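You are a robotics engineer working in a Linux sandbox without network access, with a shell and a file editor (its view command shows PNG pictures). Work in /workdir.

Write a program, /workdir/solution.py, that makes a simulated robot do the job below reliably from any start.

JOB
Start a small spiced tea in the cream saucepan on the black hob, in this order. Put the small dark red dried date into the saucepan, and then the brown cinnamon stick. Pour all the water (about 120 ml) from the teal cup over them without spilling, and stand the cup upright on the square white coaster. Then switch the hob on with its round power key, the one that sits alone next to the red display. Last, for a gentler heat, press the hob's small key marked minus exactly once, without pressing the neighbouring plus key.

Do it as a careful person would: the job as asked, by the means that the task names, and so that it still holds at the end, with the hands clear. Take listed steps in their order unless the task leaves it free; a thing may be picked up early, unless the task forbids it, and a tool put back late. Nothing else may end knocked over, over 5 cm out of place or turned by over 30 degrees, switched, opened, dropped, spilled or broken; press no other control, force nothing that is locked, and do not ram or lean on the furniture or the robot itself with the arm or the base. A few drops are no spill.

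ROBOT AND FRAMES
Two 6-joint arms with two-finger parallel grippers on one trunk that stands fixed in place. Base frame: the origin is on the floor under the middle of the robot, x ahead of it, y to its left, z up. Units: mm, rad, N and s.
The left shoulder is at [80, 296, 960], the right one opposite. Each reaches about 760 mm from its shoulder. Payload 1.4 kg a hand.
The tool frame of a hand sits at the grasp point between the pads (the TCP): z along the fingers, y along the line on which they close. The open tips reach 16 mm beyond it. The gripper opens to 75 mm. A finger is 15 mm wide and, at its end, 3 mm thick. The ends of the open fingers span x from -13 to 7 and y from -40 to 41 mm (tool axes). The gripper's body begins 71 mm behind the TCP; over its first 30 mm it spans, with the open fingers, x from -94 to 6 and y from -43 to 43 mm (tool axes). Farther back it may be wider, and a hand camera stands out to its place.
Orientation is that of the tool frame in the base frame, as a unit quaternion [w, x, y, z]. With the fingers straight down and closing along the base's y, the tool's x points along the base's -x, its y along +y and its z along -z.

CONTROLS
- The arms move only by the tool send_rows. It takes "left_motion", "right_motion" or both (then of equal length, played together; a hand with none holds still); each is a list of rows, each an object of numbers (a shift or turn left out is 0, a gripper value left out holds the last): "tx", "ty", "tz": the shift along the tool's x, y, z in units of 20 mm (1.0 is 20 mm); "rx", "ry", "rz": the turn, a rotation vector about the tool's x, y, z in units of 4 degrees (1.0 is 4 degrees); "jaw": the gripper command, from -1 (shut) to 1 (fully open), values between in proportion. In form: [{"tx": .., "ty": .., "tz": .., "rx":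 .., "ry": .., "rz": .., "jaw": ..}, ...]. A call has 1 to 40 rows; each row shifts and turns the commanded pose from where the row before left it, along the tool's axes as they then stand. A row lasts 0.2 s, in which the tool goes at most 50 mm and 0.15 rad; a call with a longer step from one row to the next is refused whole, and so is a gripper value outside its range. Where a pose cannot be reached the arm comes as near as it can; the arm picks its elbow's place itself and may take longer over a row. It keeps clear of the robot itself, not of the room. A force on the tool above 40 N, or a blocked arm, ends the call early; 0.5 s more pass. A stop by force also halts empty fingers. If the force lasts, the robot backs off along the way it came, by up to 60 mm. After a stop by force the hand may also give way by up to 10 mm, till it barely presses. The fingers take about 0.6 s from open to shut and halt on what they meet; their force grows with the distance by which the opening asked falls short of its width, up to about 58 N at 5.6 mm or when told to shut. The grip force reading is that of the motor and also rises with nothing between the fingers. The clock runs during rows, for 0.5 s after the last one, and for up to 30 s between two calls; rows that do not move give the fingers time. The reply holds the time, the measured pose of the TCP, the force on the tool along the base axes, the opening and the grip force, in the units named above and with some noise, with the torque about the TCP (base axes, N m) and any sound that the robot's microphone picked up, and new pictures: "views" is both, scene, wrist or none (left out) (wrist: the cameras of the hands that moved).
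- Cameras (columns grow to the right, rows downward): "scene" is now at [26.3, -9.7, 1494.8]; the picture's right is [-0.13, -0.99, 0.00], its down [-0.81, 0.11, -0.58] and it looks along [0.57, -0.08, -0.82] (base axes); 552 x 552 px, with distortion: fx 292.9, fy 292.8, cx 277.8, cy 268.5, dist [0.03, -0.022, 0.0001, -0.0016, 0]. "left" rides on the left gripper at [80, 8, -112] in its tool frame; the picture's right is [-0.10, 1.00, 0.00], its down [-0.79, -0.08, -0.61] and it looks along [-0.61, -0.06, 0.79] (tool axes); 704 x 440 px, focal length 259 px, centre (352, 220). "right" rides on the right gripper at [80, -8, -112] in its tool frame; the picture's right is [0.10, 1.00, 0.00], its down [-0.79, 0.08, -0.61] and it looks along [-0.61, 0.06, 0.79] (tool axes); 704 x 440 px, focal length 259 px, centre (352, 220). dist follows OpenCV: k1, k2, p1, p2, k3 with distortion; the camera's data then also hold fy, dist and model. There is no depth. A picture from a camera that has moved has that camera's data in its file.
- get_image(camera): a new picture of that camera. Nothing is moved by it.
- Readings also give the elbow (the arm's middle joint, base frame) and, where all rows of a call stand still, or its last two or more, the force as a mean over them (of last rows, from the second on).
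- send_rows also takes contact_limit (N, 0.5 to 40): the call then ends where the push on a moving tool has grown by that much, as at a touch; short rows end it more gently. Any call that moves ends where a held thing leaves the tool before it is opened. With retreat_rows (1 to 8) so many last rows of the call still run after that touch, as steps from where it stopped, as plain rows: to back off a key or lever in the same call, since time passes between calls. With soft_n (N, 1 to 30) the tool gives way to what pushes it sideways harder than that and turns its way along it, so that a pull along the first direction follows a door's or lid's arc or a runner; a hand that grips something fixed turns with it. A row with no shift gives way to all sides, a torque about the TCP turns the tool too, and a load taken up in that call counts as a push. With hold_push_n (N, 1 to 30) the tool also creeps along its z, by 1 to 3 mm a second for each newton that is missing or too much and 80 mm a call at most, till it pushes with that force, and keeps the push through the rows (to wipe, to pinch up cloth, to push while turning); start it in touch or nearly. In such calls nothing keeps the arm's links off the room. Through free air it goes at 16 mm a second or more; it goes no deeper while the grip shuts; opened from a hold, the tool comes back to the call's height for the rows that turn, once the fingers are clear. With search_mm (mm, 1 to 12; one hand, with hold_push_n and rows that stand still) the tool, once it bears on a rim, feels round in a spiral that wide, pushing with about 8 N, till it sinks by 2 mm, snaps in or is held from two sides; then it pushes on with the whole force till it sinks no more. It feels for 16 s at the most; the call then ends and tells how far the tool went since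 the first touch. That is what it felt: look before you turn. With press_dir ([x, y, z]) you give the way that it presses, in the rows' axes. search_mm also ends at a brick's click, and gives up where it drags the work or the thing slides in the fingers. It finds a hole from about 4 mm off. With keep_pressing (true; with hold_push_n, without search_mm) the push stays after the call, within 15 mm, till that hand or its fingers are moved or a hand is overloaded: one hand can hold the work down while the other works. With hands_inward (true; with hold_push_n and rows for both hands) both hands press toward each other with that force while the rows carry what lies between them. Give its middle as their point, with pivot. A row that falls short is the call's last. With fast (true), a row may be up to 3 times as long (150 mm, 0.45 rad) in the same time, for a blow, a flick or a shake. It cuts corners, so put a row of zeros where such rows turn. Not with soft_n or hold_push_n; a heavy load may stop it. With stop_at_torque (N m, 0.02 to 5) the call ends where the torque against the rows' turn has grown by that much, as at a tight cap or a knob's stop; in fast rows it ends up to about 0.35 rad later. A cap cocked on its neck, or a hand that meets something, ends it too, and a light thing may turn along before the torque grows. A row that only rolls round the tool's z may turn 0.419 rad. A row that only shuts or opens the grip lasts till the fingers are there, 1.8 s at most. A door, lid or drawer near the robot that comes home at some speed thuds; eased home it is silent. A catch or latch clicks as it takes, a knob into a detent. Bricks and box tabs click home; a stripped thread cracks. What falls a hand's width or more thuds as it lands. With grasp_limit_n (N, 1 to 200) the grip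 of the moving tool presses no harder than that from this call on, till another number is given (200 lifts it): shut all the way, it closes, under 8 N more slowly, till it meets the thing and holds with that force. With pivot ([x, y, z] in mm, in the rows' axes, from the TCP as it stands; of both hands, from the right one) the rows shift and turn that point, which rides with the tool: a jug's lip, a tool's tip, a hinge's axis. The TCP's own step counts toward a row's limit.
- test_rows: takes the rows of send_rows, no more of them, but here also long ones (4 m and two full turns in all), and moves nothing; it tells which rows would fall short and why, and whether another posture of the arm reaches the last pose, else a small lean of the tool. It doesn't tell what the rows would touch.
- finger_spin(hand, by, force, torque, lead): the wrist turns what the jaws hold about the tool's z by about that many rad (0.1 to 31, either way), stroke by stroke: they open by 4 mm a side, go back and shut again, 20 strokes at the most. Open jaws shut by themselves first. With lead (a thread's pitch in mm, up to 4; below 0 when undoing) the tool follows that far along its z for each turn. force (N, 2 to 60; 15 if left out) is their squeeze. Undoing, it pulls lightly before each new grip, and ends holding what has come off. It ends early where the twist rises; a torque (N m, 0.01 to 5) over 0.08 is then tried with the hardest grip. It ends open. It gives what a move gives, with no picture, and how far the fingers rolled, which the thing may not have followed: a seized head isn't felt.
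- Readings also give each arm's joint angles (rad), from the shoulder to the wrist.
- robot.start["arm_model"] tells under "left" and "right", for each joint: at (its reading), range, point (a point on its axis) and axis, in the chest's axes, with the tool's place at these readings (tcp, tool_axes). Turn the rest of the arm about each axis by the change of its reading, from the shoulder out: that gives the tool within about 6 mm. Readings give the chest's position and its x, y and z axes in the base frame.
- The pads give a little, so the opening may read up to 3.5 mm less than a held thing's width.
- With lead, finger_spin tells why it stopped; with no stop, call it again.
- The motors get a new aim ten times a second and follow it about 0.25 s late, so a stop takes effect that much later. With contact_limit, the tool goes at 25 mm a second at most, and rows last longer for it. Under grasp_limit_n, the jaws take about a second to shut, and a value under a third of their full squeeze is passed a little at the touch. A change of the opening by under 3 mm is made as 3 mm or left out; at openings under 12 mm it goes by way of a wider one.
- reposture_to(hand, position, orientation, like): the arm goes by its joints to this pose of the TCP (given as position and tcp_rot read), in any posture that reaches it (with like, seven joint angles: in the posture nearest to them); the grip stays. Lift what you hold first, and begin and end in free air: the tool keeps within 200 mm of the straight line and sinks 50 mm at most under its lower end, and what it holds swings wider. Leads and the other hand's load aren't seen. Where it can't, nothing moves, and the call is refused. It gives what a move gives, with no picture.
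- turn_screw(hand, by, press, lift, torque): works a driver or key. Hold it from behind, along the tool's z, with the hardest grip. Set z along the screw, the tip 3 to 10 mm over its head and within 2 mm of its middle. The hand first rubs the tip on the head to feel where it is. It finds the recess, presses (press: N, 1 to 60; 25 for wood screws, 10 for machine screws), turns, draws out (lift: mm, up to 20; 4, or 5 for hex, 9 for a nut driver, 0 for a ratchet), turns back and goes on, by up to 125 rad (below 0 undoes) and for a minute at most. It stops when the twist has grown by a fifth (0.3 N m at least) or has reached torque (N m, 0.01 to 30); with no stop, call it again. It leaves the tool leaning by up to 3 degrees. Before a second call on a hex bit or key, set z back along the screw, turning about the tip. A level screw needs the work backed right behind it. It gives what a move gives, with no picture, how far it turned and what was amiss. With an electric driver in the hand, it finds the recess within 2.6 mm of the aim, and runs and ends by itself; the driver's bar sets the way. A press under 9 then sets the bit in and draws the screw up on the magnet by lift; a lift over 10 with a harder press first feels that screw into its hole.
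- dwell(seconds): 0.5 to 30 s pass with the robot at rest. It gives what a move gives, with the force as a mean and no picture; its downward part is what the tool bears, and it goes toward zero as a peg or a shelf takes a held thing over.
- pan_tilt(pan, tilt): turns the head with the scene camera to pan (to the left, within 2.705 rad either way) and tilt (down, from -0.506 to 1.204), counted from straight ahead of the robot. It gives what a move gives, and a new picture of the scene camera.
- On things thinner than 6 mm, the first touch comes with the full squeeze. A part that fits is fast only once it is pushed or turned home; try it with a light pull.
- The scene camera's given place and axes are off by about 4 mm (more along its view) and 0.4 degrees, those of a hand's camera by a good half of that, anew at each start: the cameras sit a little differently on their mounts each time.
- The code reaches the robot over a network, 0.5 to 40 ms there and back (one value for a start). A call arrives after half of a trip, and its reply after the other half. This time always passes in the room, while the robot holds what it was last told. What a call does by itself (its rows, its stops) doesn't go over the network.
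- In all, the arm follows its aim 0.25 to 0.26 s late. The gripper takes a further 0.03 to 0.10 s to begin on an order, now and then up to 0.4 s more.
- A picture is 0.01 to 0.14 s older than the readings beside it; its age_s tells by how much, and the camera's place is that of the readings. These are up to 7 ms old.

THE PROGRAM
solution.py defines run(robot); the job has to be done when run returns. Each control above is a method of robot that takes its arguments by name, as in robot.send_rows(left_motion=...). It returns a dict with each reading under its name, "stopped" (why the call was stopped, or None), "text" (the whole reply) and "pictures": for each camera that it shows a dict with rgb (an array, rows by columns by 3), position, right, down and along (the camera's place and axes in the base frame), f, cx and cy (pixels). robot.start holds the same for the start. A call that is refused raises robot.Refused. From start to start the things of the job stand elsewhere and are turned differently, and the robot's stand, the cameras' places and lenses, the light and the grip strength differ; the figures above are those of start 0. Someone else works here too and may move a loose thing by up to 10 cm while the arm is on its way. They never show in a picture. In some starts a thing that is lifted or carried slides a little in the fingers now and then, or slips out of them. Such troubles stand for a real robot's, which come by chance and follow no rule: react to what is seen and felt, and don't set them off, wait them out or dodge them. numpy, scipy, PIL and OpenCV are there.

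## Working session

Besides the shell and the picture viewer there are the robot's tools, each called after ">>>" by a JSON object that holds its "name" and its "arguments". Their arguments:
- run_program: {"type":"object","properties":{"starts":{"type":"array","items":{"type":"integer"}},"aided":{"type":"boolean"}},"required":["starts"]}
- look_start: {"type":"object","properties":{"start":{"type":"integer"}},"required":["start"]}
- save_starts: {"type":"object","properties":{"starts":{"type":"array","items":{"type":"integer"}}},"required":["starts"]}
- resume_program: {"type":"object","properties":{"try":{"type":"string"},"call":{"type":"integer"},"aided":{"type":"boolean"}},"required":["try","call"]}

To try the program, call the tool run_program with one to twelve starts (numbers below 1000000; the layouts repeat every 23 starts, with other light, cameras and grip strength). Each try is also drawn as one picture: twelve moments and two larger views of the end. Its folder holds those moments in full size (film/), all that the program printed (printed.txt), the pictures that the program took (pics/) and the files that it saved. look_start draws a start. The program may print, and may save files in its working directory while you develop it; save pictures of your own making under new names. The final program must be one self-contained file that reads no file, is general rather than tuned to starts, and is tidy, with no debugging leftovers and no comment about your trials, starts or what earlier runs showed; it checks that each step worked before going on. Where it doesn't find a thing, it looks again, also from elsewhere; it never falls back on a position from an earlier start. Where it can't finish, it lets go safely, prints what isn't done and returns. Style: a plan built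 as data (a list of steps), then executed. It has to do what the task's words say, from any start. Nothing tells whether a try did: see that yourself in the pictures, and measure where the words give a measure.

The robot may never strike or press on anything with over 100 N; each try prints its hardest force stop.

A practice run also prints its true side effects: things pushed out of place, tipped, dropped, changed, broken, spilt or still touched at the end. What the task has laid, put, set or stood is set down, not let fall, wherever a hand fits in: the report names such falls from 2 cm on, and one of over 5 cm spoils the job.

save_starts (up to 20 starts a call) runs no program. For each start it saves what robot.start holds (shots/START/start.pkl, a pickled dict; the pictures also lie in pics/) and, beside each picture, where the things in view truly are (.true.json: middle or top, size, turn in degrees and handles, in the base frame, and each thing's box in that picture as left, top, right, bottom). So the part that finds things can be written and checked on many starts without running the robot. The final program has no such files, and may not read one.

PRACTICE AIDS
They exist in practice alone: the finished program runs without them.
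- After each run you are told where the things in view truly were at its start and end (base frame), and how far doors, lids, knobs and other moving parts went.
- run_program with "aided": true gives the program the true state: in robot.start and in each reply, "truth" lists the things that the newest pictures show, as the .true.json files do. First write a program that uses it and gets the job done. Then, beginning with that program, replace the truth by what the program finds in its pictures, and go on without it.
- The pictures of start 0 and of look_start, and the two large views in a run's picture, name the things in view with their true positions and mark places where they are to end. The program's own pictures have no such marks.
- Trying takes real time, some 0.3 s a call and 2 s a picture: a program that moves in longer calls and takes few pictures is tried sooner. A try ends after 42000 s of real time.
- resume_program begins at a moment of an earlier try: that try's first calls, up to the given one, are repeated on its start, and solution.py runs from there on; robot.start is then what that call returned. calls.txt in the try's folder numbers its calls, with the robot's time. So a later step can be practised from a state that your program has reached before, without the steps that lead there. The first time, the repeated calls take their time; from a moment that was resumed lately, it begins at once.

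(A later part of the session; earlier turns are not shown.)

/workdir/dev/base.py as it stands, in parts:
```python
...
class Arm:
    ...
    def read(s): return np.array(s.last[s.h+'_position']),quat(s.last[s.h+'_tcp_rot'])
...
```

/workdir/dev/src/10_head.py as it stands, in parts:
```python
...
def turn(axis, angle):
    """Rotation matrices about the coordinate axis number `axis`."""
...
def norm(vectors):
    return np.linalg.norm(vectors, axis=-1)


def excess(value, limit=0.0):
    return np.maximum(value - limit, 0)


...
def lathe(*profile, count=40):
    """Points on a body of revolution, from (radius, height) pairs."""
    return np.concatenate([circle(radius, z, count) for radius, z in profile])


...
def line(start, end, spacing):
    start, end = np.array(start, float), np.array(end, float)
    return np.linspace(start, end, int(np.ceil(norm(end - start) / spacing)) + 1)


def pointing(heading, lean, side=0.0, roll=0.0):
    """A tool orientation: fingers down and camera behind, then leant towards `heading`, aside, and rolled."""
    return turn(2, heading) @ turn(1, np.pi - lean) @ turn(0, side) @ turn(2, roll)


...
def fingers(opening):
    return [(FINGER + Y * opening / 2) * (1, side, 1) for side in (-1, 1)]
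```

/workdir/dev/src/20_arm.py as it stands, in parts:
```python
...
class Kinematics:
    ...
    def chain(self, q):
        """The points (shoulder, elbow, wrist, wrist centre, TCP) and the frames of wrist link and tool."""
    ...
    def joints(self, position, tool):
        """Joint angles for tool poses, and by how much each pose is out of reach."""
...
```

View /workdir/view/a.png

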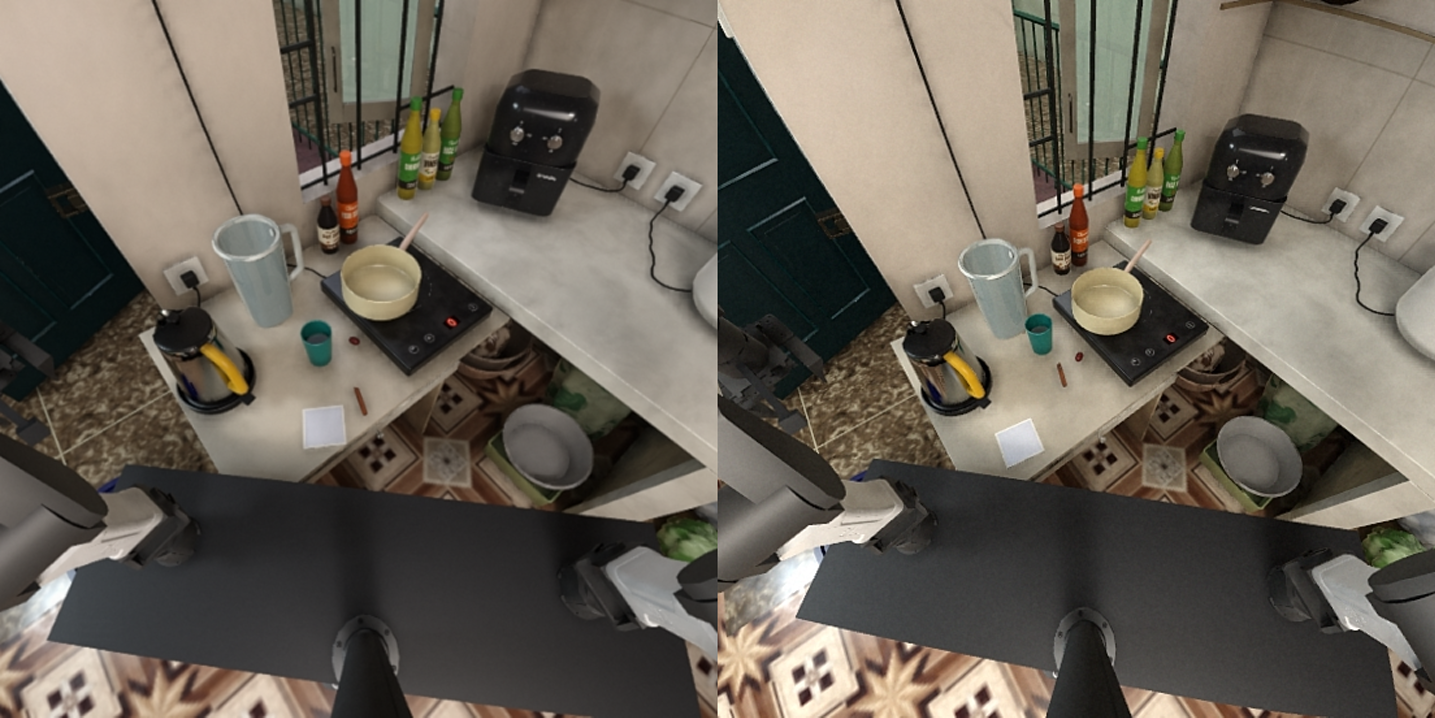

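```bash
cd /workdir; cat > dev/src/50_space.py <<'E'
# ---------------------------------------------------------------- planning

def search(cost, low, high, rounds=22, size=110, start=None):
    """The cheapest parameters that an evolution finds from a box of first guesses, and their cost."""
    random = np.random.default_rng(0)
    low, high = np.array(low, float), np.array(high, float)
    points = random.uniform(low, high, (6 * size, len(low)))
    if start is not None:
        points[0] = start
    costs = cost(points)
    for done in range(rounds):
        best = np.argsort(costs)[:int(size * (0.4 - 0.25 * done / rounds))]
        points, costs = points[best], costs[best]
        a, b, c = random.integers(len(points), size=(3, size))
        new = points[np.minimum(a, b)] + random.uniform(0.2, 1.0, (size, 1)) * (points[b] - points[c])
        new = np.clip(new + 0.002 * (high - low) * random.normal(size=new.shape), low, high)
        points, costs = np.vstack([points, new]), np.r_[costs, cost(new)]
    return points[costs.argmin()], costs.min()


def spheres(radius, spacing, *points):
    """Rows of (x, y, z, radius) along a chain of points."""
    centres = np.concatenate([line(a, b, spacing) for a, b in zip(points, points[1:])])
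    return np.c_[centres, np.full(len(centres), radius)]


def hand_spheres(opening):
    parts = [spheres(12, 18, (-83, -32, -77), (-5, -32, -77), (-5, 32, -77), (-83, 32, -77), (-83, -32, -77)),
             spheres(30, 24, (-44, 0, -100), (-44, 0, -195)),
             spheres(12, 14, (-15, 0, -125), (80, 0, -125)), spheres(19, 16, (87, -8, -121), (87, 8, -121))]
    for f in fingers(opening):
        parts += [spheres(0, 12, f[0], f[4]), spheres(0, 12, f[2], f[7]),
                  spheres(0, 13, f[1], f[5], f[8], f[3]), spheres(0, 16, f[[1, 3]].mean(0), f[[5, 8]].mean(0))]
    return np.concatenate(parts)


def solid(aside, above):
    """Signed distance to an upright body, from the distances beside it and above its top."""
    return np.hypot(excess(aside), excess(above)) + np.minimum(np.maximum(aside, above), 0)


def post(foot, low_radius, top_radius, height):
    def distance(x, y, z):
        radius = low_radius + (top_radius - low_radius) * np.clip((z - foot[2]) / height, 0, 1)
        return solid(np.hypot(x - foot[0], y - foot[1]) - radius, z - foot[2] - height)
    return distance


def block(foot, frame, half, height):
    def distance(x, y, z):
        along = [abs((x - foot[0]) * axis[0] + (y - foot[1]) * axis[1]) - h for axis, h in zip(frame.T, half)]
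        return solid(solid(*along), z - foot[2] - height)
    return distance


def pot(foot):
    def distance(x, y, z):
        wall = abs(np.hypot(x - foot[0], y - foot[1]) - PAN_RADIUS + 1.5) - 1.5
        return solid(wall, z - foot[2] - PAN_HEIGHT)
    return distance


class Space:
    """The room that one arm has with a given opening and load. All joint angles here are true ones."""
    LINKS = np.linspace(0, 1, 8)[:, None]

    def __init__(self, world, arm, opening, load=None, without=()):
        self.kin = arm.kin
        error = world.errors(arm, arm.q, 0)
        self.low, self.high = arm.kin.low + excess(error), arm.kin.high - excess(-error)
        self.hand = hand_spheres(opening) if load is None else np.vstack([hand_spheres(opening), load])
        self.obstacles = [distance for name, distance in world.obstacles() if name not in without]
        self.level = world.level

    def gaps(self, q):
        """The distance of each sphere of hand and arm from the nearest thing, and its height over the worktop."""
        (_, elbow, wrist, centre, tcp), _, tool = self.kin.chain(q)
        hand = self.hand[:, :3] @ np.swapaxes(tool, -1, -2) + tcp[..., None, :]
        links = wrist[..., None, :] + (elbow - wrist)[..., None, :] * self.LINKS
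        points = np.concatenate([hand, links, centre[..., None, :]], axis=-2)
        radii = np.r_[self.hand[:, 3], np.full(len(self.LINKS) + 1, 42.0)]
        x, y, z = np.moveaxis(points, -1, 0).astype(np.float32, order="C")
        return np.min([distance(x, y, z) for distance in self.obstacles], axis=0) - radii, z - self.level - radii

    def gap(self, q):
        return np.minimum(*self.gaps(q)).min(axis=-1)

    def strain(self, q, far=0.0):
        """What it costs to be near or past the ends of the joints' ranges, or out of reach by `far`."""
        room = np.minimum(q - self.low, self.high - q)
        return 20 * far + (3000 * excess(-room) + 30 * excess(0.12 - room)).sum(axis=-1)

    def cost(self, q, far, margin, floor=None):
        """Strain plus the lack of clearance; with `floor` the worktop may come that near."""
        total = self.strain(q, far)
        near = total < 400
        gaps, heights = (values.min(axis=-1) for values in self.gaps(q[near]))
        least = np.minimum(gaps, heights + (0 if floor is None else margin - floor))
        total[near] += np.minimum(3 * excess(margin - least) + 12 * excess(margin / 3 - least), 400)
        total[~near] += 400
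        return total
E
cat > dev/fake.py <<'E'
import sys,json,pickle,time,types,numpy as np
G={}
for f in ('10_head','20_arm','30_see','50_space'): exec(compile(open(f'/workdir/dev/src/{f}.py').read(),f,'exec'),G)
globals().update({k:v for k,v in G.items() if not k.startswith('__')})
def truth(s):
    T={}
    for c in ('scene','left','right'):
        for t in json.load(open(f'/workdir/shots/{s}/pics/000_{c}.true.json'))['things']: T.setdefault(t['name'],t)
    return T
class Fake:
    def __init__(w,s):
        T=truth(s); st=pickle.load(open(f'/workdir/shots/{s}/start.pkl','rb')); r=types.SimpleNamespace(start=st)
        w.arms=[Arm(r,n) for n in('left','right')]; w.level=740.
        hy=np.radians(T['saucepan']['yaw']-20); H=turn(2,hy); c=lambda n,z=740:np.r_[T[n]['centre'][:2],z]
        pan=c('saucepan',788)+turn(2,np.radians(T['saucepan']['yaw']))@[-75.5,0,0]
        hob=pan-H@[-50,40,48]
        w.P=dict(pan=(pan,np.eye(3)),hob=(hob,H),cup=(c('tooth mug'),np.eye(3)),coaster=(c('blank coaster'),turn(2,np.radians(T['blank coaster']['yaw']))),
          date=(c('dried jujube'),turn(2,np.radians(T['dried jujube']['yaw']+90))),stick=(c('cinnamon quill'),turn(2,np.radians(T['cinnamon quill']['yaw']+90))),
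          kettle=(hob+turn(2,hy+np.pi/4)@[392-665,385+28,0],turn(2,hy-75*DEG)),jug=(hob+turn(2,hy+np.pi/4)@[614-665,318+28,0],H))
    def errors(w,arm,q,way): return np.zeros(6)
    def obstacles(w):
        P=w.P; k,K=P['kettle']; j,J=P['jug']
        return [('pan',pot(P['pan'][0])),('hob',block(*P['hob'],HOB_HALF,HOB_HEIGHT)),('cup',post(P['cup'][0],CUP_FOOT,CUP_RIM,CUP_HEIGHT)),
          ('kettle',post(k,88,62,235)),('kettle',block(k+K@[85,0,0],K,(32,16),200)),('jug',post(j,50,67,243)),('jug',block(j+J@[85,0,0],J,(40,14),215)),
          ('robot',block(np.array([0,0,0.]),np.eye(3),(160,425),895))]
E
cat > dev/pf1.py <<'E'
from fake import *
def in_hand(up,pitch,h,deep=0):
    # cup pose in tool frame. tool = pointing(0, lean, 0, roll) at height h on the cup's axis
    R=pointing(0,np.pi/2-pitch,0,np.pi if up else 0); p=np.array([0,0,h])-R@[0,0,deep]
    return R.T@-p,R.T
def load(o,C): return np.c_[lathe((CUP_FOOT,0),(29.4,50),(CUP_RIM,100),count=12)@C.T+o,np.zeros(36)]
for s in (8,0,2,16,17):
    w=Fake(s); arm=w.arms[s==17]; pan=w.P['pan'][0]
    for up,pitch,h in((1,45,55),(1,55,65),(1,35,80),(0,30,70),(0,45,70)):
        o,C=in_hand(up,pitch*DEG,h); sp=Space(w,arm,62,load(o,C),without=('cup',)); out=[]
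        for tilt in(33,50,70,90,108):
            def poses(x):
                cup=turn(2,x[:,3])@turn(1,tilt*DEG)@turn(2,x[:,4]); lip=pan+x[:,:3]+PAN_HEIGHT*Z
                foot=lip-turn(2,x[:,3])@turn(1,tilt*DEG)@[CUP_RIM,0,CUP_HEIGHT]
                R=cup@C.T; return foot-R@o,R
            def cost(x):
                q,far=arm.kin.joints(*poses(x)); return sp.cost(q,far,12)+0.3*norm(x[:,:2])+2*excess(norm(x[:,:2]),55)+0.3*excess(x[:,2],15)
            t=time.time(); x,c=search(cost,[-90,-90,-20,-4,-4],[90,90,120,4,4],rounds=30)
            q,_=arm.kin.joints(*poses(x[None])); out.append('%3.0f r%2.0f z%3.0f q5 %.1f q6 %4.1f'%(c,norm(x[:2]),x[2],q[0,4],q[0,5]))
        print(s,up,pitch,h,' | '.join(out),'%.1fs'%(time.time()-t))
E
cd dev; python3 pf1.py
```

```text
8 1 45 55  17 r25 z 45 q5 1.8 q6 -1.8 |  15 r 5 z 59 q5 1.9 q6 -1.5 |   6 r 0 z 36 q5 2.3 q6 -1.2 |   0 r 0 z 14 q5 1.4 q6 -0.7 |   0 r 0 z  9 q5 0.6 q6 -0.0 0.1s
8 1 55 65  18 r 1 z 74 q5 1.2 q6  1.7 |  14 r18 z 44 q5 1.1 q6  1.4 |   6 r 0 z 35 q5 2.1 q6  1.8 |   0 r 0 z 14 q5 1.5 q6  0.4 |   2 r 5 z 15 q5 1.3 q6 -0.1 0.1s
8 1 35 80  18 r 1 z 74 q5 2.0 q6 -1.8 |  10 r34 z 15 q5 1.3 q6  1.6 |   7 r24 z 15 q5 1.4 q6  1.3 |   0 r 0 z  7 q5 2.0 q6  1.3 |   0 r 0 z 13 q5 1.4 q6 -0.4 0.1s
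8 0 30 70   7 r23 z 15 q5 1.7 q6 -0.6 |  10 r34 z  3 q5 1.5 q6 -1.1 |   3 r 9 z -8 q5 1.7 q6 -1.3 |   0 r 0 z 13 q5 2.0 q6 -1.8 |   6 r17 z 15 q5 1.8 q6 -1.9 0.1s
8 0 45 70   7 r23 z 14 q5 2.1 q6  1.4 |  10 r34 z -6 q5 1.6 q6 -1.2 |   3 r 9 z  5 q5 1.7 q6  1.5 |   0 r 0 z 14 q5 2.0 q6 -1.9 |   9 r 0 z 44 q5 3.0 q6  1.9 0.1s
0 1 45 55  20 r14 z 67 q5 1.9 q6 -1.9 |  13 r35 z 22 q5 1.6 q6  1.8 |   4 r10 z 17 q5 1.8 q6  1.5 |   0 r 0 z 13 q5 1.3 q6  0.8 |   0 r 0 z 13 q5 2.0 q6 -0.4 0.1s
0 1 55 65  17 r31 z 41 q5 1.7 q6 -1.9 |  10 r35 z 14 q5 1.6 q6 -1.5 |   7 r24 z 15 q5 2.2 q6  1.9 |   0 r 0 z 13 q5 1.8 q6 -0.9 |   2 r 5 z 15 q5 2.5 q6  0.4 0.1s
0 1 35 80  16 r35 z 33 q5 1.9 q6 -1.9 |  12 r38 z 17 q5 1.4 q6  1.7 |   7 r24 z 15 q5 1.9 q6  1.8 |   0 r 0 z 13 q5 2.2 q6  1.6 |   0 r 0 z 15 q5 2.0 q6  1.0 0.1s
0 0 30 70   7 r23 z 15 q5 1.6 q6 -0.6 |  10 r34 z 14 q5 2.3 q6  1.1 |   3 r 9 z 14 q5 1.3 q6 -1.1 |   0 r 0 z  7 q5 1.9 q6 -1.8 |   8 r 0 z 41 q5 2.8 q6  1.9 0.1s
0 0 45 70   7 r23 z 15 q5 1.5 q6 -0.9 |  10 r34 z 13 q5 1.9 q6 -1.0 |   3 r 9 z 10 q5 1.9 q6  1.2 |   0 r 0 z 14 q5 2.1 q6 -1.9 |   6 r13 z 21 q5 2.9 q6  1.9 0.1s
2 1 45 55  33 r47 z 71 q5 1.2 q6  2.0 |  16 r15 z 54 q5 1.7 q6 -1.9 |   6 r 0 z 36 q5 1.7 q6  1.7 |   0 r 0 z 10 q5 2.3 q6  1.5 |   0 r 0 z 11 q5 1.8 q6  0.6 0.1s
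2 1 55 65  28 r49 z 52 q5 1.4 q6  2.0 |  14 r18 z 45 q5 1.6 q6  1.9 |   3 r 9 z 14 q5 1.9 q6  1.6 |   0 r 0 z 13 q5 1.8 q6  1.4 |   2 r 5 z 15 q5 1.7 q6  0.0 0.1s
2 1 35 80  24 r43 z 43 q5 1.2 q6  2.0 |  13 r33 z 27 q5 1.7 q6 -1.9 |   7 r24 z 15 q5 1.8 q6  1.8 |   0 r 0 z  8 q5 2.1 q6  1.5 |   0 r 0 z 12 q5 1.3 q6  0.8 0.1s
2 0 30 70  12 r25 z 30 q5 2.3 q6  0.5 |  15 r 2 z 63 q5 1.9 q6 -0.8 |   3 r 9 z -6 q5 2.0 q6 -1.2 |   0 r 1 z 15 q5 2.1 q6 -1.6 |   6 r16 z 17 q5 2.4 q6  1.9 0.1s
2 0 45 70   7 r23 z 15 q5 2.0 q6  0.6 |  10 r34 z 15 q5 2.3 q6  0.7 |   6 r 0 z 36 q5 1.1 q6 -1.2 |   0 r 0 z 15 q5 2.0 q6 -1.9 |   9 r 0 z 44 q5 2.6 q6  1.9 0.1s
16 1 45 55  38 r55 z 68 q5 1.9 q6 -2.0 |  20 r29 z 51 q5 1.6 q6 -1.9 |   7 r24 z 15 q5 1.9 q6  1.7 |   0 r 0 z  3 q5 2.3 q6  1.6 |   0 r 0 z 14 q5 1.8 q6  0.8 0.1s
16 1 55 65  57 r63 z 63 q5 2.0 q6 -2.0 |  17 r30 z 41 q5 1.6 q6  1.9 |   7 r24 z 15 q5 2.1 q6  1.8 |   0 r 0 z 13 q5 1.9 q6  1.3 |   2 r 5 z 15 q5 1.6 q6  0.0 0.1s
16 1 35 80  36 r55 z 70 q5 1.1 q6  2.0 |  17 r19 z 53 q5 1.9 q6 -1.9 |   3 r10 z 14 q5 1.4 q6 -1.7 |   0 r 0 z 14 q5 2.5 q6  1.7 |   0 r 0 z  7 q5 1.7 q6  0.9 0.1s
16 0 30 70   7 r23 z 15 q5 1.6 q6 -0.6 |  10 r34 z 11 q5 1.0 q6 -1.3 |   6 r 0 z 36 q5 1.8 q6 -1.1 |   0 r 1 z 15 q5 2.1 q6 -1.6 |   6 r17 z 15 q5 1.6 q6 -1.9 0.1s
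16 0 45 70   7 r23 z 15 q5 1.7 q6  0.4 |  10 r34 z 14 q5 1.7 q6 -0.8 |   6 r 0 z 36 q5 2.1 q6 -1.1 |   1 r 0 z 19 q5 1.9 q6  1.9 |   6 r13 z 23 q5 2.3 q6  1.9 0.1s
17 1 45 55  10 r24 z 26 q5 1.7 q6 -0.9 |  10 r34 z 11 q5 1.4 q6  0.0 |   6 r 0 z 35 q5 1.4 q6 -0.9 |   0 r 0 z  8 q5 1.7 q6 -0.4 |   0 r 0 z  7 q5 1.6 q6 -0.4 0.1s
17 1 55 65   7 r23 z 14 q5 1.6 q6 -1.4 |  10 r34 z  9 q5 1.8 q6  0.2 |   3 r 9 z  3 q5 2.2 q6  0.8 |   0 r 0 z  9 q5 1.9 q6  1.1 |   2 r 5 z 15 q5 2.3 q6  0.3 0.1s
17 1 35 80   9 r24 z 20 q5 1.1 q6  0.6 |  10 r34 z 11 q5 1.8 q6 -1.0 |   3 r 9 z 11 q5 1.8 q6 -1.2 |   0 r 0 z 12 q5 1.9 q6 -0.5 |   0 r 0 z 10 q5 2.0 q6  1.0 0.1s
17 0 30 70   7 r23 z 15 q5 2.2 q6  1.1 |  10 r34 z  5 q5 1.9 q6  1.6 |   3 r 9 z-20 q5 0.8 q6 -0.0 |   0 r 0 z  9 q5 1.2 q6  1.8 |   0 r 0 z 13 q5 0.7 q6  1.7 0.1s
17 0 45 70   7 r23 z 14 q5 0.6 q6 -1.5 |  10 r34 z  7 q5 1.6 q6  1.5 |   3 r 9 z  3 q5 1.3 q6  1.4 |   0 r 0 z 14 q5 2.4 q6 -1.5 |   4 r 0 z 30 q5 0.5 q6  1.6 0.1s
```

```bash
cd /workdir/dev; cat > pf2.py <<'E'
from fake import *
for s in range(23):
    w=Fake(s); out=[]
    for arm in [w.arms[s==17]]:
      for up in(1,0):
        sp=Space(w,arm,75,without=('cup',))
        def cost(x):
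            tot=0
            for k,(name,dz) in enumerate((('cup',0),('coaster',4))):
                R=pointing(x[:,k],np.pi/2-x[:,2],0,np.pi*up); p=w.P[name][0]+(x[:,3:4]+dz)*Z
                for back in(0,70):
                    tot=tot+sp.cost(*arm.kin.joints(p-back*R[...,2],R),15)
            return tot+0.1*abs(x[:,3]-(55 if up else 75))
        x,c=search(cost,[-3,-3,15*DEG,45],[3,3,70*DEG,85],rounds=30)
        qs=[]
        for k,(name,dz) in enumerate((('cup',0),('coaster',4))):
            R=pointing(x[k],np.pi/2-x[2],0,np.pi*up); p=w.P[name][0]+(x[3]+dz)*Z; q,far=arm.kin.joints(p,R); qs.append('%4.1f %.1f %4.1f g%2.0f'%(q[3],q[4],q[5],sp.gap(q)))
        out.append('c%4.0f h %4.0f %4.0f p%2.0f z%2.0f [%s][%s]'%(c,*np.degrees(x[:3]),x[3],*qs))
    print('%2d'%s,' | '.join(out))
print(arm.kin.low,arm.kin.high)
E
python3 pf2.py
```

```text
 0 c   0 h   57 -148 p70 z55 [ 0.8 1.9 -1.6 g33][ 0.9 1.3  0.9 g40] | c   0 h  -23  -36 p67 z75 [ 0.5 1.5 -0.1 g42][ 0.2 1.6 -0.0 g27]
 1 c   0 h   51  172 p68 z55 [ 0.6 1.9 -1.9 g31][ 1.0 1.5  0.3 g39] | c   0 h   60  -82 p51 z75 [ 0.8 2.2  1.3 g43][ 0.2 1.0 -1.0 g43]
 2 c   0 h   48 -142 p62 z55 [ 0.9 2.0 -1.9 g28][ 1.1 1.2  1.0 g39] | c   0 h   13  -54 p27 z75 [-0.5 2.1  0.3 g33][-0.9 1.2 -0.2 g37]
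 3 c   0 h   42 -171 p70 z55 [ 0.6 1.9 -1.9 g36][ 1.0 1.4  0.6 g40] | c   0 h   -5  -51 p65 z75 [ 0.4 1.7  0.2 g53][ 0.2 1.4 -0.3 g40]
 4 c   0 h   65  171 p70 z55 [ 1.0 1.9 -1.5 g35][ 1.1 1.5  0.2 g21] | c   0 h   47   -6 p65 z75 [ 0.9 2.0  1.1 g38][ 0.2 1.7  0.4 g18]
 5 c   0 h   73  171 p68 z55 [ 0.9 1.9 -1.5 g35][ 1.1 1.5  0.2 g39] | c   0 h   72  -15 p70 z75 [ 1.0 1.9  1.4 g30][ 0.3 1.6  0.2 g18]
 6 c   0 h   59  172 p70 z55 [ 0.7 1.9 -1.7 g35][ 1.1 1.4  0.3 g39] | c   0 h   38  -53 p65 z75 [ 0.6 1.9  0.9 g42][ 0.2 1.4 -0.3 g51]
 7 c   0 h   64   45 p39 z55 [ 0.4 2.4 -1.7 g16][ 0.1 2.4 -1.8 g20] | c   0 h   70  -18 p39 z75 [ 0.7 2.5  1.4 g42][-0.5 1.5 -0.1 g67]
 8 c   0 h   54   93 p47 z55 [ 0.2 2.3 -1.8 g29][ 1.0 2.1 -0.7 g33] | c   0 h   71   58 p60 z75 [ 0.7 2.1  1.4 g24][ 0.6 2.1  1.4 g16]
 9 c   0 h   47   65 p62 z55 [ 0.7 2.0 -1.9 g15][ 0.9 2.0 -1.2 g38] | c   0 h   35  -13 p24 z75 [-0.3 2.5  0.6 g25][-1.1 1.9  0.1 g29]
10 c   0 h   67   53 p63 z55 [ 0.7 2.0 -1.5 g35][ 0.9 2.0 -1.2 g39] | c   0 h   34  -92 p70 z75 [ 0.6 1.8  0.8 g32][ 0.6 1.3 -0.9 g63]
11 c   0 h   56   48 p62 z55 [ 1.0 2.1 -1.7 g23][ 0.7 2.1 -1.4 g39] | c   0 h   38  -56 p41 z75 [ 0.4 2.3  0.9 g37][-0.4 1.1 -0.4 g34]
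12 c   0 h   55  115 p70 z55 [ 0.8 1.9 -1.7 g36][ 0.9 1.8 -0.6 g22] | c   0 h    7   59 p61 z75 [ 0.3 1.8  0.4 g35][ 0.6 2.1  1.5 g21]
13 c   0 h   49   98 p49 z55 [ 0.5 2.3 -1.9 g18][ 1.1 2.0 -0.6 g33] | c   0 h   57   61 p52 z75 [ 0.9 2.2  1.3 g19][ 0.7 2.2  1.7 g32]
14 c   0 h   51  160 p70 z55 [ 0.7 1.9 -1.8 g36][ 1.1 1.6  0.0 g33] | c   0 h   50   -9 p70 z75 [ 0.9 1.9  1.1 g35][ 0.3 1.7  0.2 g25]
15 c   0 h   76   88 p66 z55 [ 1.1 2.0 -1.3 g21][ 0.8 1.9 -0.9 g39] | c   0 h   19  -27 p70 z75 [ 0.6 1.8  0.5 g45][ 0.3 1.5 -0.2 g30]
16 c   0 h  -96   71 p66 z55 [ 0.9 1.2  1.6 g35][ 1.0 1.9 -1.1 g39] | c   0 h   21   -4 p66 z75 [ 0.6 1.8  0.7 g59][ 0.3 1.8  0.5 g63]
17 c   0 h  -60  149 p70 z55 [ 0.7 1.9 -1.4 g35][ 0.7 1.2  1.3 g38] | c   0 h  -33  139 p45 z75 [ 0.2 2.3  1.1 g62][ 0.7 0.8 -1.7 g15]
18 c   0 h   64   66 p65 z55 [ 0.7 2.0 -1.6 g27][ 0.7 2.0 -1.1 g39] | c   0 h   38   60 p63 z75 [ 0.5 1.9  0.8 g21][ 0.7 2.0  1.7 g56]
19 c   0 h   54 -104 p63 z55 [ 0.7 2.0 -1.9 g33][ 0.6 1.1  1.6 g39] | c   0 h   15  -39 p56 z75 [ 0.3 1.8  0.4 g23][ 0.0 1.5 -0.1 g64]
20 c   0 h   71   85 p65 z55 [ 0.9 2.0 -1.6 g35][ 0.8 1.9 -0.9 g39] | c   0 h   45  -48 p59 z75 [ 0.6 2.0  0.9 g35][ 0.1 1.3 -0.5 g43]
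21 c   0 h   66   73 p45 z55 [ 0.6 2.4 -1.7 g24][ 1.0 2.2 -0.9 g29] | c   0 h   44   35 p53 z75 [ 0.4 2.1  0.8 g27][ 0.3 2.2  1.1 g56]
22 c   0 h   55  168 p62 z55 [ 0.7 2.1 -1.8 g24][ 1.1 1.5  0.1 g36] | c   0 h   57  -62 p61 z75 [ 0.9 2.1  1.3 g25][ 0.2 1.2 -0.7 g20]
[-2.55309 -1.50589  0.44    -1.50589  0.06491 -2.02949] [2.98942 2.02949 3.02433 1.50589 3.07669 2.02949]
```

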